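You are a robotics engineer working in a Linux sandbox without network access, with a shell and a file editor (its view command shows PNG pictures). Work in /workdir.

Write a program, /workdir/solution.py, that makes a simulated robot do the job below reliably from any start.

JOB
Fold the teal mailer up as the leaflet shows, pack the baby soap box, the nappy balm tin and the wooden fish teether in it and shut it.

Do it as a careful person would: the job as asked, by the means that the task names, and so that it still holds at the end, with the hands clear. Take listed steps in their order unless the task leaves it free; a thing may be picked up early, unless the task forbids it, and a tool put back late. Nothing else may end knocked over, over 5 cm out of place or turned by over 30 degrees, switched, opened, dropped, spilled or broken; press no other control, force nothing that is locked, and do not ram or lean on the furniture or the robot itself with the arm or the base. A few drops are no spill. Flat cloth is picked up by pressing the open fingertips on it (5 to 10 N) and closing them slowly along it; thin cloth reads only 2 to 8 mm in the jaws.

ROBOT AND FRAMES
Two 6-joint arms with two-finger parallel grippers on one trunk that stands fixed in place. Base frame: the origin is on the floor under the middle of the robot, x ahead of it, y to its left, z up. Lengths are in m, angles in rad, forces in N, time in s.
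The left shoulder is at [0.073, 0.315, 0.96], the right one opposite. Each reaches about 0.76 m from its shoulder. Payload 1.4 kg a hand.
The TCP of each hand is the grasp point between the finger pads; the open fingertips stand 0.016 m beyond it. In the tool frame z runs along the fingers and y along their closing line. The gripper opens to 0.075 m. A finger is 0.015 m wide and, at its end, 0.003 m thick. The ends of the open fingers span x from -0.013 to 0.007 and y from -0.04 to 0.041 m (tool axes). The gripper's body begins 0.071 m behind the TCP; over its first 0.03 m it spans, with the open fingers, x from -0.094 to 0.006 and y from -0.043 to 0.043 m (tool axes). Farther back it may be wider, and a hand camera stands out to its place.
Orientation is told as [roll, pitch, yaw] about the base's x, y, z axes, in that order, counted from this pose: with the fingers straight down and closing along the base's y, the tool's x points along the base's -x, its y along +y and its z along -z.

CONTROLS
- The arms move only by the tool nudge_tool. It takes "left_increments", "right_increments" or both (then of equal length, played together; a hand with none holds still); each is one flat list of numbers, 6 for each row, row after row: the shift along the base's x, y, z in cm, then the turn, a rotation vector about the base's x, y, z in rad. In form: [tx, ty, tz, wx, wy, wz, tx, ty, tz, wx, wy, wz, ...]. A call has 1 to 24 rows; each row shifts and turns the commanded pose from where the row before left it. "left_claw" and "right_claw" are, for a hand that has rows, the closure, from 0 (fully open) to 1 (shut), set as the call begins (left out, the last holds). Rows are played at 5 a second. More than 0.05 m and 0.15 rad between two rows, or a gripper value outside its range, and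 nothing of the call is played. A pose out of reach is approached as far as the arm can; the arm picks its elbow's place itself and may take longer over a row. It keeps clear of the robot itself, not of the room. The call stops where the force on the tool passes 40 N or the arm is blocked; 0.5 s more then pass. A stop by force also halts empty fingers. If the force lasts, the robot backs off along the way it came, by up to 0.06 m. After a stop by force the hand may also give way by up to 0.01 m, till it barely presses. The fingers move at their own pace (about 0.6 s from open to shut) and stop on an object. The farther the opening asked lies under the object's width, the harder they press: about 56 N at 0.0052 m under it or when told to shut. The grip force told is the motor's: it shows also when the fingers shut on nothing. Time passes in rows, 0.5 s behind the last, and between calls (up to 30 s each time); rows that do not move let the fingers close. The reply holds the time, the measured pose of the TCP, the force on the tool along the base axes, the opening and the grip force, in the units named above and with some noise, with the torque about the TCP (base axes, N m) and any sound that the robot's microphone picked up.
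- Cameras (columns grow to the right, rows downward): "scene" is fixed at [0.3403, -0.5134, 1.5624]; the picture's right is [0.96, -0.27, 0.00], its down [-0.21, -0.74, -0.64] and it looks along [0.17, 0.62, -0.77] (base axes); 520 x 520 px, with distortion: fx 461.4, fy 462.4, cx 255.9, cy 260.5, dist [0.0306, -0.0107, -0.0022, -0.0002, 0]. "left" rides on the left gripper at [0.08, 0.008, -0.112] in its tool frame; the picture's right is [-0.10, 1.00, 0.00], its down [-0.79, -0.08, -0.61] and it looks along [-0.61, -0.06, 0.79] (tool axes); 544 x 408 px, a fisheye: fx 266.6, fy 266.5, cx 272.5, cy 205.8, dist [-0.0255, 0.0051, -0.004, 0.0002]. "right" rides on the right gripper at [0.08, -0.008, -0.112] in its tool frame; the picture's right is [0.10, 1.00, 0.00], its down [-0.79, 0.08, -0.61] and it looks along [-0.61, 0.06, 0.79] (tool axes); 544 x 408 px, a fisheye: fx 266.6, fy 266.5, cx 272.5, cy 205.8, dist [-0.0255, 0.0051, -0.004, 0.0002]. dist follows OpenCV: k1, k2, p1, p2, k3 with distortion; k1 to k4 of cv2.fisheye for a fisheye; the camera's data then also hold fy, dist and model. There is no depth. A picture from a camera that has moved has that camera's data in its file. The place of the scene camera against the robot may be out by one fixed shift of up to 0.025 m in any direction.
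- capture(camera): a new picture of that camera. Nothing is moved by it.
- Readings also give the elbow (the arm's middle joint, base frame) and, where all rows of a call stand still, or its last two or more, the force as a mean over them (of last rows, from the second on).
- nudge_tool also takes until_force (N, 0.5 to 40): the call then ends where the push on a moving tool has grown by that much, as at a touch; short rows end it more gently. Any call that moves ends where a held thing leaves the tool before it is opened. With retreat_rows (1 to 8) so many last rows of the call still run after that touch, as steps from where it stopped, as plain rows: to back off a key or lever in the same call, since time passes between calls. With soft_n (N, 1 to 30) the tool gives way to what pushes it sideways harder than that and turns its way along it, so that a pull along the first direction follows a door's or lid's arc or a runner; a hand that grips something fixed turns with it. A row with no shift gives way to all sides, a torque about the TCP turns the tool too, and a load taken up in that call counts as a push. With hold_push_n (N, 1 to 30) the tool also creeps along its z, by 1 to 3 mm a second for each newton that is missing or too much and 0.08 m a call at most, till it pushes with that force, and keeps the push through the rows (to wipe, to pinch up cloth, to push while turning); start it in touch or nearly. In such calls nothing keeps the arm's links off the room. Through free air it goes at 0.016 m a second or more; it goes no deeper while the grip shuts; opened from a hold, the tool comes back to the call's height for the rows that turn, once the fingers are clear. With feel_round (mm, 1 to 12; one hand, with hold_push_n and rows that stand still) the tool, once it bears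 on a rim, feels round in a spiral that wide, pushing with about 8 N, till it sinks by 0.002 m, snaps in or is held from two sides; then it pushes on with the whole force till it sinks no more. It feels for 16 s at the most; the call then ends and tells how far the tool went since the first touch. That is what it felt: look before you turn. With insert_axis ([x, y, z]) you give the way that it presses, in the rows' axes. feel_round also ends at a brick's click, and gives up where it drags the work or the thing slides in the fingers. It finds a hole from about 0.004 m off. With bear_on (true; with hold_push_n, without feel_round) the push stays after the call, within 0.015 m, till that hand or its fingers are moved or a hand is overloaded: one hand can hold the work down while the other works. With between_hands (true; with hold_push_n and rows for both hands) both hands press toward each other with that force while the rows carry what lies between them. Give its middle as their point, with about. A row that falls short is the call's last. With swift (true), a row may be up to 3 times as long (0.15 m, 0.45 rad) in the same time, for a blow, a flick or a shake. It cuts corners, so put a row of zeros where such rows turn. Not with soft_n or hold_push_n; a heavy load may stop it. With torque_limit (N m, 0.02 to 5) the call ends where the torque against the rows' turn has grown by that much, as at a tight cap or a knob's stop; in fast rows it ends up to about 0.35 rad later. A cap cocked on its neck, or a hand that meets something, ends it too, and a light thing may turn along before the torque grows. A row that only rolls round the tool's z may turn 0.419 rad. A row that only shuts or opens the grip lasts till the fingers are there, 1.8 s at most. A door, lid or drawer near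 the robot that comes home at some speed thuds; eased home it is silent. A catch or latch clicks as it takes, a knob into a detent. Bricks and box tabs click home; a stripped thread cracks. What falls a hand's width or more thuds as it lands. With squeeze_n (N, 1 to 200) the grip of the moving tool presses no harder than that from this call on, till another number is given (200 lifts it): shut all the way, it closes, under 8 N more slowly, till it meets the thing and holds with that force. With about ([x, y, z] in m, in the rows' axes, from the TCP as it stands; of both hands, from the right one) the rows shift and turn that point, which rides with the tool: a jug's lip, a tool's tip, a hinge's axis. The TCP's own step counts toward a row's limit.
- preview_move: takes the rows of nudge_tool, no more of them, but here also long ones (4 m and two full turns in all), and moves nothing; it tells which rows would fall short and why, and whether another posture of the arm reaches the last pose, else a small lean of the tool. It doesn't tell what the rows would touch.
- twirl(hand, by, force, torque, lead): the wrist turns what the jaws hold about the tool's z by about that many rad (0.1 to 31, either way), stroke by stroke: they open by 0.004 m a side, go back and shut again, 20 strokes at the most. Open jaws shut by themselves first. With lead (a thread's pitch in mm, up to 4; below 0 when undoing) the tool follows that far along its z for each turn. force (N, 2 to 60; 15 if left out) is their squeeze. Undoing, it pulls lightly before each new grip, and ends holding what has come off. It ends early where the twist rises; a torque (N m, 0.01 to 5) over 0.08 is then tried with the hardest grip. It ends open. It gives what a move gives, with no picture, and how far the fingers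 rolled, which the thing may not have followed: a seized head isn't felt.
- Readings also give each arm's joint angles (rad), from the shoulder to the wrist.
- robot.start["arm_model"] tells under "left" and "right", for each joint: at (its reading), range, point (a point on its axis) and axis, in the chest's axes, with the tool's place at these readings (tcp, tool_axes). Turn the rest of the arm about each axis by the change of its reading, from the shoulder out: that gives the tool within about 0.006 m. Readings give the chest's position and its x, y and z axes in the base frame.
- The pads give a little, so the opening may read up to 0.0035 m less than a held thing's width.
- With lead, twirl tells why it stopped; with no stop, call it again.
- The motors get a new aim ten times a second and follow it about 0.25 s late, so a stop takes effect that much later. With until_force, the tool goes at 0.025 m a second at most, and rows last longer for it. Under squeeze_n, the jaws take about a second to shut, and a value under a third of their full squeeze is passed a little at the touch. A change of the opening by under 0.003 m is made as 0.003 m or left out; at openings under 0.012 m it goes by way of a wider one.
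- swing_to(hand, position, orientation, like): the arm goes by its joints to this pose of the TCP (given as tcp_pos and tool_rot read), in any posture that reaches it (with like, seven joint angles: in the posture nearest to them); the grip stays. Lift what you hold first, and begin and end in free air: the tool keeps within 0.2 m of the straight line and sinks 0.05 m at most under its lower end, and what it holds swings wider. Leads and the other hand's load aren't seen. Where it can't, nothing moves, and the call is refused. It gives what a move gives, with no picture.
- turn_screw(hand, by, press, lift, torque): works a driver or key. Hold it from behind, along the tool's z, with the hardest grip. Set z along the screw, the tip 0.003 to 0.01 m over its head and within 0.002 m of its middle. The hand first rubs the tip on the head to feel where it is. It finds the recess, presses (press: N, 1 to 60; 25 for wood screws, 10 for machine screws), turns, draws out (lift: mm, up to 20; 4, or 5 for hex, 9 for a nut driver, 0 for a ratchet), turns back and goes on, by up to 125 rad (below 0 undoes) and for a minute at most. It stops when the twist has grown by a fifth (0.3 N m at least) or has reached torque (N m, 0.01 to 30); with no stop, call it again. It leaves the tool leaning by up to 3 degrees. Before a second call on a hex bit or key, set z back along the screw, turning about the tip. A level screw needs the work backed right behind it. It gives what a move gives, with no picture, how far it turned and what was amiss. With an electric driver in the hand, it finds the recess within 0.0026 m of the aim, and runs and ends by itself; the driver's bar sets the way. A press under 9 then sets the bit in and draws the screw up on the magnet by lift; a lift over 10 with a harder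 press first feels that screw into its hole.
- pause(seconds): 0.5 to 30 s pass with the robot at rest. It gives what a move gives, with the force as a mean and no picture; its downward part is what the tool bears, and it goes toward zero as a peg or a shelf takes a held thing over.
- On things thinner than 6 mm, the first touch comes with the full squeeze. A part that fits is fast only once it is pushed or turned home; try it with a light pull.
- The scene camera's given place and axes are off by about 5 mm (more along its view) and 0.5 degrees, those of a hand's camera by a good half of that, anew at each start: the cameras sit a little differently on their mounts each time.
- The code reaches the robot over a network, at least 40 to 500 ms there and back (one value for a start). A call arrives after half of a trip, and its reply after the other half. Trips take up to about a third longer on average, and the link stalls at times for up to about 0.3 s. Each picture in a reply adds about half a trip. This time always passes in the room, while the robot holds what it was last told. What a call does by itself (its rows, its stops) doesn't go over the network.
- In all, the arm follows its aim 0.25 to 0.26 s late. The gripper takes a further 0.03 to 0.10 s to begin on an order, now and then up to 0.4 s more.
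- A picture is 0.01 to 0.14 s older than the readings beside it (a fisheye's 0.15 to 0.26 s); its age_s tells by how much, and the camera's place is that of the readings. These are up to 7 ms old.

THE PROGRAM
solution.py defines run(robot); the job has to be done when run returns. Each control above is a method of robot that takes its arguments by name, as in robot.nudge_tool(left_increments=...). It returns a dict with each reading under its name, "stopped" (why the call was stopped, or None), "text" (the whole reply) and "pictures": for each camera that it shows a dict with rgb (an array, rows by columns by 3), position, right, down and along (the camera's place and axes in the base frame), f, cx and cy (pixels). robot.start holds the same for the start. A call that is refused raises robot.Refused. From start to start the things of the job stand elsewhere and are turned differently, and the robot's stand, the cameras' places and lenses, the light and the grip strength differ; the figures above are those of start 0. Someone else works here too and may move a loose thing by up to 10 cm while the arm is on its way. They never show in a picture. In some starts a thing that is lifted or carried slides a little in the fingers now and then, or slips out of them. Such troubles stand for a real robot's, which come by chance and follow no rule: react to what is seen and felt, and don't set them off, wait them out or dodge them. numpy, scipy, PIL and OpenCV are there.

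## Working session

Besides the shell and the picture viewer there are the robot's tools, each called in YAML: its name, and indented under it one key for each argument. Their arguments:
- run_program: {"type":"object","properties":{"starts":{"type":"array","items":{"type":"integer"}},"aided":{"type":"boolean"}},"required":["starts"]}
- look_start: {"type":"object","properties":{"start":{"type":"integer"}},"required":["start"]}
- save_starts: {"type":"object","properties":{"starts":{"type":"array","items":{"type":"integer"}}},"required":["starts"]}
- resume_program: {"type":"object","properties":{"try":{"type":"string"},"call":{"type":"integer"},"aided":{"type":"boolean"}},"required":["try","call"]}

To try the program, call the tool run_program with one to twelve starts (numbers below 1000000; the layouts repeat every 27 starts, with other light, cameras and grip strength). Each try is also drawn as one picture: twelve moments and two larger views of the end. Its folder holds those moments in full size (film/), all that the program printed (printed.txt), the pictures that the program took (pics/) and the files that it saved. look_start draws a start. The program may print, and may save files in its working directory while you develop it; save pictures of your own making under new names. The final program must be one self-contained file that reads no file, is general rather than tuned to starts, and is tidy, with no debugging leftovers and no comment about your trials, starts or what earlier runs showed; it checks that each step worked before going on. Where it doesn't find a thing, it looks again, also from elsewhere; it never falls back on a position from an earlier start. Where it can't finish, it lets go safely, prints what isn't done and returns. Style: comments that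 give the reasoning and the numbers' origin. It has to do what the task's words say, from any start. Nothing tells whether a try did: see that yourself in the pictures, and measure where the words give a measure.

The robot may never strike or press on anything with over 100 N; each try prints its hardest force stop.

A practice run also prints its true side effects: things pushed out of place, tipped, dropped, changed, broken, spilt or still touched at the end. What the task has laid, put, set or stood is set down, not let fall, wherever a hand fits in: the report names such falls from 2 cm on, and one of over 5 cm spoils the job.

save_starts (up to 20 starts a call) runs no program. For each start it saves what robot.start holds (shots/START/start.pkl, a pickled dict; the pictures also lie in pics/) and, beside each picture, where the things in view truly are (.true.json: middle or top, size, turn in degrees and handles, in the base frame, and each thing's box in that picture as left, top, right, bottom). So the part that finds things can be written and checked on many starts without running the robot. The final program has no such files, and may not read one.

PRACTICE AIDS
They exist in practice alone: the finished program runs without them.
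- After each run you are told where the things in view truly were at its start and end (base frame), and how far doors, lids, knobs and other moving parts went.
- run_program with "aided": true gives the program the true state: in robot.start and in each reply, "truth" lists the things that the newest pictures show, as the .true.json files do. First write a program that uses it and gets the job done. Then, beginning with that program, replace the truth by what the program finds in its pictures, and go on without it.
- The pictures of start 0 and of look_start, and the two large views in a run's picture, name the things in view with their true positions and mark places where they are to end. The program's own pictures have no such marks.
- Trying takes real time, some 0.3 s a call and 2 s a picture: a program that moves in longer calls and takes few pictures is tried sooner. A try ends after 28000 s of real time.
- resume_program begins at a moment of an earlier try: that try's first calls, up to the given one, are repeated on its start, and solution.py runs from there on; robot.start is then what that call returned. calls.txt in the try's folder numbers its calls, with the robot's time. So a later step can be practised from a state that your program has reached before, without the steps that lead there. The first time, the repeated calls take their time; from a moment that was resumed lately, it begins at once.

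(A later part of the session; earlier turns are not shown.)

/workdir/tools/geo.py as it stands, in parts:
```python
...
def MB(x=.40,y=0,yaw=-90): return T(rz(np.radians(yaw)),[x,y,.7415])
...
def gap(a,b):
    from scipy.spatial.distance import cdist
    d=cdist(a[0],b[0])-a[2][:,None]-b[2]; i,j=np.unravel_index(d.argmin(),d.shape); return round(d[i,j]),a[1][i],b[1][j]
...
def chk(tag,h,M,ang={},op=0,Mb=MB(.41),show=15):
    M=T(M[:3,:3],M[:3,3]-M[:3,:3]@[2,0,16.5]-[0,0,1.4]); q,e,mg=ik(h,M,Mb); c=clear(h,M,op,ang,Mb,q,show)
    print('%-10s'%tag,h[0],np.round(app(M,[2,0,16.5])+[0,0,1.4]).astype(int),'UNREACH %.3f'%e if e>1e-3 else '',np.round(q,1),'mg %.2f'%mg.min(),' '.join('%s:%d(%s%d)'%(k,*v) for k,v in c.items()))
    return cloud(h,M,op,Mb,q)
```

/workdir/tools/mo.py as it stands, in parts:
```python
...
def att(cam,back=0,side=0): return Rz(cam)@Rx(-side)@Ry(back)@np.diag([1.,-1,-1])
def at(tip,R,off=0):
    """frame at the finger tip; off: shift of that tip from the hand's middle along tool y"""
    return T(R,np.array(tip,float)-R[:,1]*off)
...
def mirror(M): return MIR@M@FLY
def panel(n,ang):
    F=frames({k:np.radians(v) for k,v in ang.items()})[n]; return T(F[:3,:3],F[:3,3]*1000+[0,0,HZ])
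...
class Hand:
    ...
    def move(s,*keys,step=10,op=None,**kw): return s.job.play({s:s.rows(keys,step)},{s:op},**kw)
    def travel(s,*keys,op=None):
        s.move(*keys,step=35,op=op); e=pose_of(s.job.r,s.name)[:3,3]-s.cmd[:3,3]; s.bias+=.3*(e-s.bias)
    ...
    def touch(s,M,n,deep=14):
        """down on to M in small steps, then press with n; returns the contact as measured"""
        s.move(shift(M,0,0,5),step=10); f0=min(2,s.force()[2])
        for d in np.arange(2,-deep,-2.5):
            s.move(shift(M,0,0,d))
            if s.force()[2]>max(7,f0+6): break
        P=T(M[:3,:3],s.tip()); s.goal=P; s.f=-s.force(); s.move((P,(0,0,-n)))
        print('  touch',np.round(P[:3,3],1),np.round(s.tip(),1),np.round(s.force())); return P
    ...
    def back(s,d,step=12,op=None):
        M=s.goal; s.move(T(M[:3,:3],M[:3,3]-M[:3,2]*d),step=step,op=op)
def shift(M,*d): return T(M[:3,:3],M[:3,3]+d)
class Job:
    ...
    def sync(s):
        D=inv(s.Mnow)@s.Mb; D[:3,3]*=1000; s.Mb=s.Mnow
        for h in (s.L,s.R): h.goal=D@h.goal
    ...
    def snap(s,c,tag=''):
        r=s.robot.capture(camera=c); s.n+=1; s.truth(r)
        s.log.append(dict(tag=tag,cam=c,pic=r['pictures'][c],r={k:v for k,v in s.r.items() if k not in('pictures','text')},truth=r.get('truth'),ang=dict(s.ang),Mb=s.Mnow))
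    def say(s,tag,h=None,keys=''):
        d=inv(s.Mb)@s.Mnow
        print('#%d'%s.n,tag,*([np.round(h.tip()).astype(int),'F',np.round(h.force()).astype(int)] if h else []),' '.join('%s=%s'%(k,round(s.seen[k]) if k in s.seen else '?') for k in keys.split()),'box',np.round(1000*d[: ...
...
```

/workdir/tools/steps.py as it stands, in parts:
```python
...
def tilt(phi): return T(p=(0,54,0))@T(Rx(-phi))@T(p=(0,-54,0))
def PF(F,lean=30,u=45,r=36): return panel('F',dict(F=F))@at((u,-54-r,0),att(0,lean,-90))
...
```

resume_program:
  try: "033_start9"
  call: 55
  aided: true

```text
start 9: the program ran to its end; ended at 138 s after 50 calls; force stops 0; side effects: gift mailer front is still touched; picture: runs/045_start9/film.png
truly, at the start (base frame, m): teal mailer middle [0.333, 0.003, 0.741], turned -91.0 degrees; baby soap box middle [0.469, 0.451, 0.749], turned 64.0 degrees; teal mailer inside top [0.337, 0.003, 0.743], turned -91.0 degrees; nappy balm tin middle [0.491, 0.267, 0.749], turned -99.0 degrees; wooden fish teether middle [0.286, -0.413, 0.749], turned 152.0 degrees; teal mailer right outer wall middle [0.33, -0.13, 0.741], turned to -0.0 degrees (shut 90.0, open 0.0); teal mailer right wall top middle [0.329, -0.162, 0.741], turned to 0.0 degrees (shut 90.0, open 0.0); teal mailer right front ear middle [0.249, -0.119, 0.741], turned to -0.0 degrees (shut 90.0, open 0.0); teal mailer right back ear middle [0.412, -0.123, 0.741], turned to 0.0 degrees (shut 90.0, open 0.0); teal mailer right inner wall middle [0.329, -0.194, 0.741], turned to 0.0 degrees (shut 90.0, open 0.0); teal mailer front wall middle [0.25, 0.005, 0.741], turned to 0.0 degrees (shut 90.0, open 0.0); teal mailer back wall middle [0.416, 0.001, 0.741], turned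 to -0.0 degrees (shut 90.0, open 0.0); teal mailer left wall top middle [0.337, 0.167, 0.741], turned to 0.0 degrees (shut 90.0, open 0.0); teal mailer left outer wall middle [0.336, 0.135, 0.741], turned to -0.0 degrees (shut 90.0, open 0.0); teal mailer left front ear middle [0.254, 0.128, 0.741], turned to -0.0 degrees (shut 90.0, open 0.0); teal mailer left inner wall middle [0.338, 0.199, 0.741], turned to 0.0 degrees (shut 90.0, open 0.0)
truly, at the end (base frame, m): teal mailer middle [0.434, 0.021, 0.751], turned -108.0 degrees; baby soap box middle [0.469, 0.451, 0.749], turned 64.0 degrees; teal mailer inside top [0.438, 0.02, 0.751], turned -108.0 degrees; nappy balm tin middle [0.491, 0.268, 0.749], turned -99.0 degrees; wooden fish teether middle [0.286, -0.413, 0.749], turned 152.0 degrees; teal mailer lid middle [0.572, -0.023, 0.8], turned to -20.9 degrees (shut 90.0, open 0.0); teal mailer front wall middle [0.364, 0.043, 0.78], turned to 35.5 degrees (shut 90.0, open 0.0); teal mailer back wall middle [0.505, -0.002, 0.761], turned to 52.0 degrees (shut 90.0, open 0.0); teal mailer tuck flap middle [0.641, -0.045, 0.828], turned to 0.1 degrees (shut 90.0, open 0.0); teal mailer right front ear middle [0.327, -0.075, 0.779], turned to 0.0 degrees (shut 90.0, open 0.0); teal mailer left lid wing middle [0.607, 0.085, 0.8], turned to 0.1 degrees (shut 90.0, open 0.0); teal mailer right lid wing middle [0.537, -0.131, 0.802], turned to 7.1 degrees (shut 90.0, open 0.0); teal mailer right outer wall middle [0.394, -0.105, 0.751], turned to 1.3 degrees (shut 90.0, open 0.0); teal mailer left back ear middle [0.542, 0.116, 0.76], turned to -1.2 degrees (shut 90.0, open 0.0); teal mailer right back ear middle [0.467, -0.119, 0.76], turned to -1.2 degrees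 (shut 90.0, open 0.0); teal mailer right wall top middle [0.384, -0.136, 0.752], turned to 0.0 degrees (shut 90.0, open 0.0)
truly, parts that move: teal mailer right outer wall turns from 90 (shut) to 0 (open) degrees: -0 at the start, -0 to 1.3 on the way, 1.3 at the end; teal mailer right wall top turns from 90 (shut) to 0 (open) degrees: 0 at the start, 0 to 0 on the way, 0 at the end; teal mailer right front ear turns from 90 (shut) to 0 (open) degrees: -0 at the start, -0 to -0 on the way, 0 at the end; teal mailer right back ear turns from 90 (shut) to 0 (open) degrees: 0 at the start, -3 to 0.1 on the way, -1.2 at the end; teal mailer right inner wall turns from 90 (shut) to 0 (open) degrees: 0 at the start, 0 to 0 on the way, -0 at the end; teal mailer front wall turns from 90 (shut) to 0 (open) degrees: 0 at the start, 0 to 35.5 on the way, 35.5 at the end; teal mailer back wall turns from 90 (shut) to 0 (open) degrees: -0 at the start, -0 to 136.1 on the way, 52 at the end; teal mailer left wall top turns from 90 (shut) to 0 (open) degrees: 0 at the start, 0 to 0 on the way, -0 at the end
state 76.8_0.3336_0.0696_0.7599_0.5418_-0.1164_0.7828.pkl 0.0004 76.8
  touch [-17.6 -29.8   7.1] [-17.5 -31.7   5.8] [-1. -2. 22.]
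#14 up18 [111 166  45] F [-2  6 -3] B=12 lid=3 wR=45 box [0 0] 0
   e [-4. -3.  4.] f [ 0. -1.  1.] 0
#16 up38 [112 154  69] F [-3  6 -7] B=23 lid=-2 wR=43 box [0 0] 0
   e [-4. -7.  6.] f [ 0. -2.  3.] 0
#18 up58 [112 136  87] F [-2  4 -7] B=35 lid=-4 wR=37 box [0 0] 0
   e [ -3. -10.   5.] f [ 0. -5.  4.] 0
#20 up80 [116 111 101] F [ 2  7 -5] B=52 lid=-6 wR=30 box [0 0] 0
   e [ -5. -15.   3.] f [ 0. -7.  5.] 0
#22 up100 [118  84 107] F [ 6  9 -1] B=73 lid=-10 wR=19 box [-1 -1] 0
   e [ -6. -17.  -1.] f [  0. -10.   4.] 1
#24 up120 [119  47 108] F [9 6 2] B=103 lid=-26 wR=6 box [-2 -1] 0
   e [-4. -8. -7.] f [  0. -12.   1.] 4
#26 up138 [118  14  95] F [9 6 0] B=133 lid=-44 wR=-7 box [-3 -2] 0
   e [-1.  2. -4.] f [  0. -11.  -0.] 6
#28 up142 [117  16  93] F [2 5 5] B=136 lid=-45 wR=-19 box [-3 -2] 0
   e [ 1. -0. -5.] f [  0. -11.  -2.] 6
  unreachable right [139.  85. 108.] [ 0.01  1.1   1.06  1.54  0.29 -1.55] 0.003
  unreachable right [149.  82. 111.] [-0.01  1.11  1.05  1.54  0.3  -1.61] 0.021
  unreachable right [159.  79. 114.] [-0.03  1.11  1.04  1.54  0.32 -1.67] 0.037
#33 open [222  23 150] F [ 1  2 -1] B=68 lid=-21 wR=7 eBR=? box [0 0] 0
#38 pushed [  0 102  20] F [ 2  2 -2] B=65 box [-12  65] -17
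#42 tipped [ -2 145  63] F [ 0 -4  1] B=63 lid=-20 F=? box [0 3] 0
0.0024
#50 pinch [ 30 -84  48] F [ 1 -1  3] B=52 lid=-21 F=36 box [-1  0] -1
calls 50 {'F': 36, 'B': 52, 'lid': -21, 'eBR': -1, 'oR': 1, 'wR': 7, 'eBL': -1}
```

```bash
cd /workdir; tail -4 runs/045_start9/calls.txt; cat >> tools/steps.py <<'E'
def rebase(j,Mb):
    j.Mnow=Mb; j.sync()
def place(x,y,yaw): return T(rz(np.radians(yaw)),(x,y,.74))
E
cat > solution.py <<'E'
import sys; sys.path.insert(0,'/workdir/tools')
from steps import *
@guarded
def run(j,L,R):
    L.back(60); L.travel(at((-170,-20,170),att(200,20,20))); j.snap('scene'); j.say('free',R,'B F')
    R.move(tilt(8)@PF(60),shift(PF(90),0,0,12),step=8); j.snap('scene'); j.say('up',R,'B F')
    rebase(j,place(.42,0,-90)); R.move(shift(PF(90),0,0,12)); P=R.touch(PF(90),8); r=P[2,3]-1.4; print('r',r); j.snap('scene'); j.snap('right','F'); j.say('down',R,'B F')
    R.move((PF(105,r=r),(0,2,-8)),(PF(118,r=r),(0,4,-8)),step=6); j.snap('scene'); j.say('over',R,'B F')
    R.move((PF(90,r=r),(0,0,-10))); j.snap('scene','held'); j.snap('left','held'); j.say('held',R,'B F eFL eBL')
E
cat > v/t.py <<'E'
import sys; sys.path.insert(0,'/workdir/tools')
from geo import *
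from steps import PF
Mb=MB(.42)
hold=chk('hold','left',mirror(PF(90)),dict(B=70,lid=-20,F=90),Mb=Mb)
def ear(n,a,r,z,off,o,wall):
    P=panel(n,{n:a,n[1]:wall}); s=1 if n[1]=='B' else -1
    return at((P@[99.8+r,s*(54+z),-off,1])[:3],att(*o))
for a,o in ((0,(-90,25,45)),(45,(-90,15,45)),(90,(-90,5,45)),(135,(-90,0,45)),(165,(-90,-5,45))):
    c=chk('eF%d'%a,'right',ear('eFR',a,36,22,4,o,90),dict(B=70,lid=-20,F=90,eFR=a),Mb=Mb,show=12); print('      ',gap(c,hold))
for a,o in ((0,(-90,0,55)),(45,(-90,10,50)),(90,(-90,25,40)),(135,(-90,40,25)),(165,(-90,45,20)),(165,(-60,42,0)),(165,(-30,30,-20))):
    c=chk('eB%d'%a,'right',ear('eBR',a,36,22,5,o,70),dict(B=70,lid=-20,F=90,eFR=85,eBR=a),Mb=Mb,show=12); print('      ',gap(c,hold))
E
python v/t.py | sed 's/np.str_//g'
```

```text
102 136.1 s capture
103 137.5 s nudge_tool
104 137.8 s capture
105 138.1 s capture
hold       l [-45 -54  37]  [ 0.6  0.5  2.   0.3  1.1 -0.9] mg 1.07 F:-1(f+13)
eF0        r [136 -58  23]  [ 0.1  0.5  2.6 -0.6  0.9  0.5] mg 0.48 eFR:-1(f+17)
       (158, ('body'), ('f-1'))
eF45       r [128 -31  23]  [ 0.1  0.6  2.3 -0.2  0.9  0.4] mg 0.80 eFR:0(f+122)
       (152, ('body'), ('f+1'))
eF90       r [104 -18  23]  [0.2 0.7 2.  0.2 0.8 0.3] mg 0.79 eFR:1(f+14)
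       (130, ('body'), ('f+1'))
eF135      r [ 77 -26  23]  [0.2 0.8 1.9 0.3 0.8 0.3] mg 0.78 eFR:-1(f+14) eBR:9(f-1116)
       (105, ('body'), ('f+1'))
eF165      r [ 66 -41  23]  [0.3 0.8 1.8 0.4 0.8 0.3] mg 0.76 F:9(f+13) eFR:-1(f+14) eBR:5(body131)
       (95, ('body'), ('f+1'))
eB0        r [136  66  20]  [0.  1.1 1.3 0.7 0.6 0.1] mg 0.58 eBR:-1(f+113)
       (198, ('body'), ('body'))
eB45       r [129  41  30]  [0.1 0.8 1.8 0.2 0.7 0.3] mg 0.70 eBR:0(f+14)
       (169, ('body'), ('f+1'))
eB90       r [105  28  34]  [ 0.2  0.6  2.2 -0.3  1.1  0.5] mg 0.89 eBR:1(f+14)
       (119, ('body'), ('f+1'))
eB135      r [78 34 32]  [ 0.4  0.5  2.3 -0.5  1.6  0.6] mg 0.79 eBR:2(f+14)
       (73, ('body'), ('f+1'))
eB165      r [66 48 27]  [ 0.5  0.6  2.2 -0.5  1.7  0.6] mg 0.84 B:11(f-14) eBR:2(f+14)
       (57, ('body'), ('f+1'))
eB165      r [66 48 27]  [ 0.5  0.6  2.1 -0.3  1.6 -0. ] mg 0.98 B:11(f-14) eBR:2(f-14)
       (45, ('body'), ('body'))
eB165      r [66 48 27]  [ 0.6  0.6  2.  -0.1  1.6 -0.6] mg 1.08 B:11(f-14) eBR:2(f-14)
       (4, ('body'), ('body'))
```

resume_program:
  try: "045_start9"
  call: 105
  aided: true

```text
start 9: the program ran to its end; ended at 159 s after 19 calls; force stops 0; side effects: gift mailer front is still touched; picture: runs/046_start9/film.png
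truly, at the start (base frame, m): teal mailer middle [0.333, 0.003, 0.741], turned -91.0 degrees; baby soap box middle [0.469, 0.451, 0.749], turned 64.0 degrees; teal mailer inside top [0.337, 0.003, 0.743], turned -91.0 degrees; nappy balm tin middle [0.491, 0.267, 0.749], turned -99.0 degrees; wooden fish teether middle [0.286, -0.413, 0.749], turned 152.0 degrees; teal mailer right outer wall middle [0.33, -0.13, 0.741], turned to -0.0 degrees (shut 90.0, open 0.0); teal mailer right wall top middle [0.329, -0.162, 0.741], turned to 0.0 degrees (shut 90.0, open 0.0); teal mailer right front ear middle [0.249, -0.119, 0.741], turned to -0.0 degrees (shut 90.0, open 0.0); teal mailer right back ear middle [0.412, -0.123, 0.741], turned to 0.0 degrees (shut 90.0, open 0.0); teal mailer right inner wall middle [0.329, -0.194, 0.741], turned to 0.0 degrees (shut 90.0, open 0.0); teal mailer front wall middle [0.25, 0.005, 0.741], turned to 0.0 degrees (shut 90.0, open 0.0); teal mailer back wall middle [0.416, 0.001, 0.741], turned to -0.0 degrees (shut 90.0, open 0.0); teal mailer left wall top middle [0.337, 0.167, 0.741], turned to 0.0 degrees (shut 90.0, open 0.0); teal mailer left outer wall middle [0.336, 0.135, 0.741], turned to -0.0 degrees (shut 90.0, open 0.0); teal mailer left front ear middle [0.254, 0.128, 0.741], turned to -0.0 degrees (shut 90.0, open 0.0); teal mailer left inner wall middle [0.338, 0.199, 0.741], turned to 0.0 degrees (shut 90.0, open 0.0)
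truly, at the end (base frame, m): teal mailer middle [0.426, -0.012, 0.741], turned -90.0 degrees; baby soap box middle [0.469, 0.451, 0.749], turned 64.0 degrees; teal mailer inside top [0.43, -0.012, 0.743], turned -90.0 degrees; nappy balm tin middle [0.491, 0.268, 0.749], turned -99.0 degrees; wooden fish teether middle [0.286, -0.413, 0.749], turned 152.0 degrees; teal mailer front wall middle [0.371, -0.012, 0.77], turned to 88.1 degrees (shut 90.0, open 0.0); teal mailer right front ear middle [0.372, -0.136, 0.769], turned to 0.0 degrees (shut 90.0, open 0.0); teal mailer right outer wall middle [0.427, -0.145, 0.742], turned to 0.8 degrees (shut 90.0, open 0.0); teal mailer back wall middle [0.498, -0.012, 0.765], turned to 52.6 degrees (shut 90.0, open 0.0); teal mailer right wall top middle [0.428, -0.177, 0.742], turned to -0.0 degrees (shut 90.0, open 0.0); teal mailer right back ear middle [0.498, -0.135, 0.763], turned to -1.1 degrees (shut 90.0, open 0.0); teal mailer left front ear middle [0.371, 0.111, 0.769], turned to 0.1 degrees (shut 90.0, open 0.0); teal mailer left lid wing middle [0.56, 0.102, 0.816], turned to 0.1 degrees (shut 90.0, open 0.0); teal mailer right inner wall middle [0.428, -0.209, 0.743], turned to -0.0 degrees (shut 90.0, open 0.0); teal mailer left back ear middle [0.497, 0.112, 0.763], turned to -1.1 degrees (shut 90.0, open 0.0); teal mailer left inner wall middle [0.425, 0.185, 0.742], turned to -0.0 degrees (shut 90.0, open 0.0)
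truly, parts that move: teal mailer right outer wall turns from 90 (shut) to 0 (open) degrees: -0 at the start, -0 to 1.3 on the way, 0.8 at the end; teal mailer right wall top turns from 90 (shut) to 0 (open) degrees: 0 at the start, 0 to 0 on the way, -0 at the end; teal mailer right front ear turns from 90 (shut) to 0 (open) degrees: -0 at the start, -0 to -0 on the way, 0 at the end; teal mailer right back ear turns from 90 (shut) to 0 (open) degrees: 0 at the start, -3 to 0.1 on the way, -1.1 at the end; teal mailer right inner wall turns from 90 (shut) to 0 (open) degrees: 0 at the start, 0 to 0 on the way, -0 at the end; teal mailer front wall turns from 90 (shut) to 0 (open) degrees: 0 at the start, 0 to 115.6 on the way, 88.1 at the end; teal mailer back wall turns from 90 (shut) to 0 (open) degrees: -0 at the start, -0 to 136.1 on the way, 52.6 at the end; teal mailer left wall top turns from 90 (shut) to 0 (open) degrees: 0 at the start, 0 to 0 on the way, -0 at the end
state 137.5_0.5599_-0.0204_0.8240_0.3262_0.0176_0.8042.pkl 0.0004 138.1
#3 free [ 30 -84  48] F [0 0 2] B=52 F=35 box [-1  0] -1
#5 up [ 39 -46  56] F [ 3 -1  3] B=52 F=77 box [ 4 11] 1
  touch [ 40.8 -46.5  40.2] [ 42.  -47.8  39.7] [ 2. -3.  4.]
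r 38.81790391247014
#14 down [ 42 -48  40] F [ 2 -3  4] B=52 F=89 box [10 10] 0
#16 over [ 43 -25  35] F [-1  0  7] B=52 F=116 box [ 9 11] 1
#19 held [ 44 -49  40] F [-2  3  4] B=53 F=88 eFL=0 eBL=-1 box [12  6] 0
calls 19 {'F': 88, 'B': 53, 'lid': -21, 'eBR': -1, 'wR': 7, 'eBL': -1}
```

```bash
cd /workdir; ls; ls runs | tail -5; wc -l tools/*.py solution.py; cat tools/base.py
```

```text
pics
runs
shots
solution.py
start0
tools
v
042_start9
043_start9
044_start9
045_start9
046_start9
  107 tools/base.py
   45 tools/box.py
   10 tools/c1.py
   25 tools/c2.py
   31 tools/c3.py
   36 tools/c4.py
   10 tools/c5.py
   18 tools/c6.py
   28 tools/cam.py
  120 tools/dev.py
   47 tools/flat.py
   70 tools/geo.py
  139 tools/mo.py
   31 tools/mock.py
   15 tools/mont.py
   25 tools/o1.py
   20 tools/steps.py
    9 solution.py
  786 total
import numpy as np, cv2, time, pickle, json, sys, os
from scipy.spatial.transform import Rotation as Rot
np.set_printoptions(suppress=True,precision=4,linewidth=200)
DOWN=np.diag([-1.,1.,-1.])
def rv(v): return Rot.from_rotvec(np.asarray(v,float)).as_matrix()
def lg(R): return Rot.from_matrix(R).as_rotvec()
def rpy(a): return Rot.from_euler('xyz',a).as_matrix()@DOWN
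def to_rpy(R): return Rot.from_matrix(R@DOWN.T).as_euler('xyz')
def rz(a): return rv([0,0,a])
def T(R=np.eye(3),p=(0,0,0)):
    M=np.eye(4); M[:3,:3]=R; M[:3,3]=p; return M
def inv(M): return T(M[:3,:3].T,-M[:3,:3].T@M[:3,3])
def app(M,P): return np.asarray(P,float)@M[:3,:3].T+M[:3,3]
def unit(v): v=np.asarray(v,float); return v/np.linalg.norm(v)
def rod(a,t):
    x,y,z=a; c,s=np.cos(t),np.sin(t); k=1-c
    return np.array([[c+x*x*k,x*y*k-z*s,x*z*k+y*s],[y*x*k+z*s,c+y*y*k,y*z*k-x*s],[z*x*k-y*s,z*y*k+x*s,c+z*z*k]])
J=[0,1,3,4,5,6]
class Arm:
    def __init__(s,start,h):
        m=start['arm_model'][h]; s.h=h
        C=T(np.array(start['chest axes']).T,start['chest position'])
        s.at=np.array(m['at'])[J]; s.rng=np.array(m['range'])[J]
        s.pt=app(C,np.array(m['point'])[J]); s.ax=np.array(m['axis'])[J]@C[:3,:3].T
        s.ax/=np.linalg.norm(s.ax,axis=1,keepdims=True)
        R=Rot.from_matrix(np.array(m['tool_axes']).T).as_matrix()
        s.tool=C@T(R,m['tcp'])
    def fk(s,q,full=False):
        R=np.eye(3); p=np.zeros(3); pts=[];axs=[];fr=[]
        for i in range(6):
            pts.append(R@s.pt[i]+p); axs.append(R@s.ax[i])
            Q=rod(s.ax[i],q[i]-s.at[i]); p=p+R@(s.pt[i]-Q@s.pt[i]); R=R@Q; fr.append(T(R,p))
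        M=fr[-1]@s.tool
        return (M,np.array(pts),np.array(axs),fr) if full else M
    def ik(s,M,q0,it=40,margin=0.0):
        q=np.array(q0,float)
        for _ in range(it):
            A,pts,axs,_f=s.fk(q,True)
            e=np.r_[M[:3,3]-A[:3,3],0.2*lg(M[:3,:3]@A[:3,:3].T)]
            if np.abs(e).max()<1e-5: break
            Jm=np.c_[np.cross(axs,A[:3,3]-pts),0.2*axs].T
            d=np.linalg.solve(Jm.T@Jm+1e-5*np.eye(6),Jm.T@e)
            d*=min(1,0.4/np.abs(d).max())
            q=np.clip(q+d,s.rng[:,0]+margin,s.rng[:,1]-margin)
        return q,np.linalg.norm(e)
def pose_of(r,h): return T(rpy(r[h+'_tool_rot']),r[h+'_tcp_pos'])
def q_of(r,h): return np.array(r[h+'_joint angles'])[J]
def interp(A,B,t): return T(rv(t*lg(B[:3,:3]@A[:3,:3].T))@A[:3,:3],A[:3,3]+t*(B[:3,3]-A[:3,3]))
class Abort(Exception): pass
class Bot:
    strict=True
    def __init__(s,robot,start=None):
        s.robot=robot; s.r=robot.start; st=start or robot.start
        s.arm={h:Arm(st,h) for h in ('left','right')}
        s.cmd={h:pose_of(s.r,h) for h in s.arm}; s.log=[]
    def pose(s,h): return pose_of(s.r,h)
    def force(s,h): return np.array(s.r.get(h+'_mean force',s.r[h+'_wrist_force']))
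    def play(s,paths,claw={},**kw):
        n=max(len(p) for p in paths.values())
        for k in range(0,n,24):
            a={}
            for h,p in paths.items():
                rows=[]
                for i in range(k,min(n,k+24)):
                    B=p[min(i,len(p)-1)]; A=s.cmd[h]
                    rows+=list(100*(B[:3,3]-A[:3,3]))+list(lg(B[:3,:3]@A[:3,:3].T)); s.cmd[h]=B
                a[h+'_increments']=[float(x) for x in rows]
                if h in claw: a[h+'_claw']=claw[h]
            s.r=s.robot.nudge_tool(**a,**kw)
            extra=[l for l in s.r['text'].split('\n') if not l.startswith(('time_s','left_','right_','chest','left joints','right joints','stops so far'))]
            if extra: print('  !',extra)
            if s.r['stopped'] or any('short' in l for l in extra):
                for h in paths: s.cmd[h]=s.pose(h)
                if s.strict: raise Abort()
                return False
        return True
    def solve(s,h,M):
        a=s.arm[h]; best=None; d=M[:2,3]-a.pt[0][:2]; sg=np.sign(a.ax[0][2])
        for r in (0,1.3,-1.3):
            q,e=a.ik(M,[sg*np.arctan2(d[1],d[0]),.6,1.4,.6,1.57,r],margin=.03)
            if best is None or e<best[1]-1e-4: best=(q,e)
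            if e<1e-4: break
        return best
    def fly(s,h,M,claw=None):
        a=s.arm[h]; q0,_=a.ik(s.cmd[h],q_of(s.r,h)); q1,e=s.solve(h,M)
        if e>1e-3: print('  unreachable',h,M[:3,3],q1,e); M=a.fk(q1)
        n=int(np.abs(q1-q0).max()/.2)+1
        W=[a.fk(q0+(q1-q0)*(i+1)/n) for i in range(n-1)]+[M]; z=min(s.cmd[h][2,3],M[2,3])
        for w in W: w[2,3]=max(w[2,3],z)
        return s.go(h,W,claw=claw)
    def line(s,A,B,step=0.03,turn=0.12):
        n=int(max(1,np.ceil(np.linalg.norm(B[:3,3]-A[:3,3])/step),np.ceil(np.linalg.norm(lg(B[:3,:3]@A[:3,:3].T))/turn)))
        return [interp(A,B,(i+1)/n) for i in range(n)]
    def go(s,h,B,step=0.03,claw=None,**kw):
        Bs=B if isinstance(B,list) else [B]; p=[];A=s.cmd[h]
        for B in Bs: p+=s.line(A,B,step); A=B
        return s.play({h:p},{} if claw is None else {h:claw},**kw)
    def swing(s,h,B,**kw):
        s.r=s.robot.swing_to(hand=h,position=[float(x) for x in B[:3,3]],orientation=[float(x) for x in to_rpy(B[:3,:3])],**kw); s.cmd[h]=B
        if s.r['stopped']: print('STOP',s.r['stopped']); s.cmd[h]=s.pose(h)
    def snap(s,c,tag=''):
        r=s.robot.capture(camera=c); p=r['pictures'][c]
        s.log.append(dict(tag=tag,cam=c,pic=p,r={k:v for k,v in s.r.items() if k not in('pictures','text')},truth=r.get('truth'),cmd=dict(s.cmd)))
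        return p
    def save(s): pickle.dump(s.log,open('log.pkl','wb'))
def tool(z,x):
    z=unit(z); x=np.asarray(x,float); x=unit(x-z*(x@z)); return np.c_[x,np.cross(z,x),z]
```

```bash
cd /workdir; cat tools/mo.py; cat tools/steps.py; cat solution.py
```

```text
"""motion layer, second version: poses in the box frame in mm, z = 0 on the table"""
from dev import *
HZ=1.4
def Rx(a): return rod((1,0,0),np.radians(a))
def Ry(a): return rod((0,1,0),np.radians(a))
def Rz(a): return rod((0,0,1),np.radians(a))
def att(cam,back=0,side=0): return Rz(cam)@Rx(-side)@Ry(back)@np.diag([1.,-1,-1])
def at(tip,R,off=0):
    """frame at the finger tip; off: shift of that tip from the hand's middle along tool y"""
    return T(R,np.array(tip,float)-R[:,1]*off)
MIR=np.diag([-1.,1,1,1]); FLY=np.diag([1.,-1,1,1])
def mirror(M): return MIR@M@FLY
def panel(n,ang):
    F=frames({k:np.radians(v) for k,v in ang.items()})[n]; return T(F[:3,:3],F[:3,3]*1000+[0,0,HZ])
TIPT=np.array([.002,0,.0165])
KP=np.array([300,400,350,16,15,11.]); FLEX=np.array([.001,.0011,.0011,.005,.005,.005])
class Hand:
    def __init__(s,job,name,st):
        s.job=job; s.name=name; s.arm=Arm(st,name); s.cal=calib9()[name]; s.bias=np.zeros(3); s.op=1000*job.r[name+'_opening']; s.reset()
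    def reset(s):
        s.cmd=pose_of(s.job.r,s.name); s.q=q_of(s.job.r,s.name); s.goal=s.now(); s.f=np.zeros(3)
    def now(s):
        a=s.arm; M=pose_of(s.job.r,s.name); q,_=a.ik(M,q_of(s.job.r,s.name)); A,pts,axs,_=a.fk(q,True); F=s.job.Mb[:3,:3]@s.force()
        load=np.cross(axs,app(A,TIPT)-pts)@F*np.clip(np.linalg.norm(F)/3-1,0,1)
        W=inv(s.job.Mb)@a.fk(q+dq_of(a,s.cal,q)+FLEX*load)
        return T(W[:3,:3],1000*app(W,TIPT))
    def tip(s): return s.now()[:3,3]
    def force(s): return s.job.Mb[:3,:3].T@np.array(s.job.r.get(s.name+'_mean force',s.job.r[s.name+'_wrist_force']))
    def command(s,M,f):
        a=s.arm; W=s.job.Mb@T(M[:3,:3],M[:3,3]/1000); t=W[:3,3].copy(); W[:3,3]-=W[:3,:3]@TIPT
        qt,e=a.ik(W,s.q)
        if e>1e-3: print('  unreachable',s.name,np.round(M[:3,3]),np.round(qt,2),round(e,3))
        s.q=q=qt
        for _ in range(2): q=qt-dq_of(a,s.cal,q)
        A,pts,axs,_=a.fk(q,True); C=a.fk(q+np.cross(axs,t-pts)@(s.job.Mb[:3,:3]@f)*(1/KP+FLEX)); C[:3,3]-=s.bias
        return C
    def rows(s,keys,step):
        out=[]
        for k in keys:
            M,f=k if isinstance(k,tuple) else (k,(0,0,0)); f=np.array(f,float); A=s.goal
            n=int(max(1,np.ceil(np.linalg.norm(M[:3,3]-A[:3,3])/step),np.ceil(np.linalg.norm(lg(M[:3,:3]@A[:3,:3].T))/min(.12,step*.012)),np.ceil(np.linalg.norm(f-s.f)/5)))
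            out+=[s.command(interp(A,M,(i+1)/n),s.f+(f-s.f)*(i+1)/n) for i in range(n)]; s.goal=M; s.f=f
        return out
    def move(s,*keys,step=10,op=None,**kw): return s.job.play({s:s.rows(keys,step)},{s:op},**kw)
    def travel(s,*keys,op=None):
        s.move(*keys,step=35,op=op); e=pose_of(s.job.r,s.name)[:3,3]-s.cmd[:3,3]; s.bias+=.3*(e-s.bias)
    def swing(s,M):
        C=s.command(M,np.zeros(3)); C[:3,3]+=s.bias; s.bias*=0
        s.job.call('swing_to',hand=s.name,position=[float(x) for x in C[:3,3]],orientation=[float(x) for x in to_rpy(C[:3,:3])]); s.cmd=C; s.goal=M; s.f=np.zeros(3); s.job.keep()
        print('  swing',np.round(1000*(pose_of(s.job.r,s.name)-C)[:3,3],1))
    def grip(s,op,**kw): return s.job.play({s:[s.cmd]},{s:op},**kw)
    def touch(s,M,n,deep=14):
        """down on to M in small steps, then press with n; returns the contact as measured"""
        s.move(shift(M,0,0,5),step=10); f0=min(2,s.force()[2])
        for d in np.arange(2,-deep,-2.5):
            s.move(shift(M,0,0,d))
            if s.force()[2]>max(7,f0+6): break
        P=T(M[:3,:3],s.tip()); s.goal=P; s.f=-s.force(); s.move((P,(0,0,-n)))
        print('  touch',np.round(P[:3,3],1),np.round(s.tip(),1),np.round(s.force())); return P
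    def give(s):
        A,pts,axs,_=s.arm.fk(s.q,True); Jm=np.cross(axs,app(A,TIPT)-pts)@s.job.Mb[:3,:3]
        return 1000*Jm.T@(Jm*(1/KP+FLEX)[:,None])
    def follow(s,M,f,step=8,gain=.8,top=14):
        s.move((M,f),step=step); e=M[:3,3]-s.tip(); f=f+gain*np.linalg.solve(s.give()+1.0*np.eye(3),e)
        s.e=e; return f*min(1,top/np.linalg.norm(f))
    def preview(s,*Ms):
        q=s.q; A=s.cmd; rows=[]
        for M in Ms:
            B=s.command(M,np.zeros(3)); rows+=list(100*(B[:3,3]-A[:3,3]))+list(lg(B[:3,:3]@A[:3,:3].T)); A=B
        out=np.round(s.q,1); s.q=q
        return out,s.job.robot.preview_move(**{s.name+'_increments':[float(x) for x in rows]})['text']
    def back(s,d,step=12,op=None):
        M=s.goal; s.move(T(M[:3,:3],M[:3,3]-M[:3,2]*d),step=step,op=op)
def shift(M,*d): return T(M[:3,:3],M[:3,3]+d)
class Job:
    def __init__(s,robot,start=9):
        st=pickle.load(open('/workdir/shots/%d/start.pkl'%start,'rb')); s.robot=robot; s.r=robot.start; s.log=[]; s.trace=[]; s.ang={k:0. for k in HINGES}; s.n=0
        s.Mb=None; s.truth(s.r); s.Mb=T(rz(-np.pi/2),(.38,0,.74)) if s.Mb is None else s.Mb; s.L=Hand(s,'left',st); s.R=Hand(s,'right',st)
        if s.r['time_s']>0:
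            me=np.r_[s.r['time_s']/2000,s.r['left_tcp_pos'],s.r['right_tcp_pos']]
            d,f=min((np.linalg.norm(np.array([float(x) for x in f[:-4].split('_')])/[2000,1,1,1,1,1,1]-me),f) for f in os.listdir('/workdir/v/states')); print('state',f,round(d,4),s.r['time_s'])
            if d<.003:
                s.Mb,ang,hs=pickle.load(open('/workdir/v/states/'+f,'rb')); s.ang={**ang,**s.seen}; s.Mnow=getattr(s,'Mnow',s.Mb)
                for h,d in zip((s.L,s.R),hs): h.__dict__.update(d)
            else: print('NO STATE')
    def key(s): return '/workdir/v/states/%.1f_%s.pkl'%(s.r['time_s'],'_'.join('%.4f'%x for x in list(s.r['left_tcp_pos'])+list(s.r['right_tcp_pos'])))
    def keep(s): pickle.dump((s.Mb,s.ang,[{k:getattr(h,k) for k in('cmd','q','goal','f','bias','op')} for h in(s.L,s.R)]),open(s.key(),'wb'))
    def truth(s,r):
        Mb,ang=true_state(r.get('truth')); s.ang.update(ang); s.seen=ang
        if Mb is not None:
            Mb[2,3]=.74; s.Mnow=Mb
            if s.Mb is None: s.Mb=Mb
    def sync(s):
        D=inv(s.Mnow)@s.Mb; D[:3,3]*=1000; s.Mb=s.Mnow
        for h in (s.L,s.R): h.goal=D@h.goal
    def call(s,f,**a):
        s.r=getattr(s.robot,f)(**a); s.n+=1; s.truth(s.r)
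        extra=[l for l in s.r['text'].split('\n') if not l.startswith(('time_s','left_','right_','chest','left joints','right joints','stops so far'))]
        if extra: print('  !',extra)
        return extra
    def play(s,paths,ops={},**kw):
        n=max(len(p) for p in paths.values()); inc={}
        for h,p in paths.items():
            rows=[]
            for B in p:
                A=h.cmd; d=np.r_[100*(B[:3,3]-A[:3,3]),lg(B[:3,:3]@A[:3,:3].T)]; h.cmd=B
                m=int(max(1,np.ceil(np.linalg.norm(d[:3])/4.8),np.ceil(np.linalg.norm(d[3:])/.145))); rows+=[d/m]*m
            inc[h]=rows
        n=max(len(r) for r in inc.values())
        for k in range(0,n,24):
            a={}
            for h,rows in inc.items():
                a[h.name+'_increments']=[float(x) for r in (rows+[np.zeros(6)]*n)[k:min(n,k+24)] for x in r]
                if ops.get(h) is not None: a[h.name+'_claw']=1-ops[h]/75; h.op=ops[h]
            extra=s.call('nudge_tool',**a,**kw)
            if s.r['stopped'] or any('short' in l for l in extra):
                for h in paths: h.reset()
                raise Abort()
        s.keep(); s.trace+=[(h.name,h.cmd,h.f.copy(),{k:v for k,v in s.r.items() if k.startswith(h.name)}) for h in paths]
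    def true_tip(s,h):
        s.call('pause',seconds=.5); s.snap(h.name); p=s.log[-1]['pic']; x=h.cal; M=pose_of(s.r,h.name); X=inv(M)@cam_pose(p)@T(rv(x[3:6]),x[:3])
        N=h.now(); W=s.Mb@T(N[:3,:3],N[:3,3]/1000-N[:3,:3]@TIPT); Mb=shift(s.Mnow,0,0,.0014)
        C,r,ok,H,m,P=fit_cam(with_pose(p,W@X),Mb,(14,10,6,4,3,2)); return np.round(1000*app(inv(s.Mb)@C@inv(X),TIPT),1),int(ok.sum())
    def snap(s,c,tag=''):
        r=s.robot.capture(camera=c); s.n+=1; s.truth(r)
        s.log.append(dict(tag=tag,cam=c,pic=r['pictures'][c],r={k:v for k,v in s.r.items() if k not in('pictures','text')},truth=r.get('truth'),ang=dict(s.ang),Mb=s.Mnow))
    def say(s,tag,h=None,keys=''):
        d=inv(s.Mb)@s.Mnow
        print('#%d'%s.n,tag,*([np.round(h.tip()).astype(int),'F',np.round(h.force()).astype(int)] if h else []),' '.join('%s=%s'%(k,round(s.seen[k]) if k in s.seen else '?') for k in keys.split()),'box',np.round(1000*d[:2,3]).astype(int),round(np.degrees(np.arctan2(d[1,0],d[0,0]))))
def guarded(f):
    def run(robot):
        j=Job(robot)
        try: f(j,j.L,j.R)
        except Abort:
            import traceback; print('ABORT at',[(os.path.basename(x.filename),x.lineno) for x in traceback.extract_tb(sys.exc_info()[2]) if 'solution' in x.filename or 'steps' in x.filename])
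            for c in ('scene','left','right'): j.snap(c,'abort')
        print('calls',j.n,{k:round(v) for k,v in j.ang.items() if abs(v)>1})
        pickle.dump(j.log,open('log.pkl','wb')); pickle.dump(j.trace,open('trace.pkl','wb'))
    return run
from mo import *
def park(h):
    M=at((230,-60,170),att(-70,15,10)); h.travel(M if h.name=='right' else mirror(M))
def frame(u,v,az): return T(Rz(az),(u,v,0))
def scoop(j,h,F,length,rise,R,n=10,keys=''):
    """F: frame on the hinge, x towards the free edge, z up; the edge is rubbed upward"""
    def P(a,r,z=0): a=np.radians(a); return T(F[:3,:3]@R,app(F,[r*np.cos(a),0,r*np.sin(a)+z]))
    def f(a,n): a=np.radians(a); return F[:3,:3]@[-n*np.cos(a),0,-n*np.sin(a)]
    h.travel(P(0,length+9,40),op=0); z=h.touch(P(0,length+9),3)[2,3]
    h.move((P(0,length-2,z),f(0,3)+[0,0,-3]),step=3); j.say('edge',h); r=(inv(F)@h.now())[0,3]
    h.goal=P(0,r,z); h.move((P(0,r,z),f(0,n)+[0,0,-2])); j.say('loaded',h)
    h.move(*[(P(a,r,z),f(a,n)) for a in np.linspace(0,rise,6)[1:]],step=3); j.say('lifted',h,keys)
    h.move(P(rise,r+10,z),step=6); h.move(P(rise,r+14,z+20))
def polar(F,a,r,R,y=0): a=np.radians(a); return T(F[:3,:3]@R,app(F,[r*np.cos(a),y,r*np.sin(a)]))
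def tilt(phi): return T(p=(0,54,0))@T(Rx(-phi))@T(p=(0,-54,0))
def PF(F,lean=30,u=45,r=36): return panel('F',dict(F=F))@at((u,-54-r,0),att(0,lean,-90))
def WG(B,lid,w,back,d=20): return panel('wR',dict(B=B,lid=lid,wR=w))@at((92.3+d+12,168,0),att(-90,back,90))@T(p=(0,0,12))
def rebase(j,Mb):
    j.Mnow=Mb; j.sync()
def place(x,y,yaw): return T(rz(np.radians(yaw)),(x,y,.74))
import sys; sys.path.insert(0,'/workdir/tools')
from steps import *
@guarded
def run(j,L,R):
    L.back(60); L.travel(at((-170,-20,170),att(200,20,20))); j.snap('scene'); j.say('free',R,'B F')
    R.move(tilt(8)@PF(60),shift(PF(90),0,0,12),step=8); j.snap('scene'); j.say('up',R,'B F')
    rebase(j,place(.42,0,-90)); R.move(shift(PF(90),0,0,12)); P=R.touch(PF(90),8); r=P[2,3]-1.4; print('r',r); j.snap('scene'); j.snap('right','F'); j.say('down',R,'B F')
    R.move((PF(105,r=r),(0,2,-8)),(PF(118,r=r),(0,4,-8)),step=6); j.snap('scene'); j.say('over',R,'B F')
    R.move((PF(90,r=r),(0,0,-10))); j.snap('scene','held'); j.snap('left','held'); j.say('held',R,'B F eFL eBL')
```

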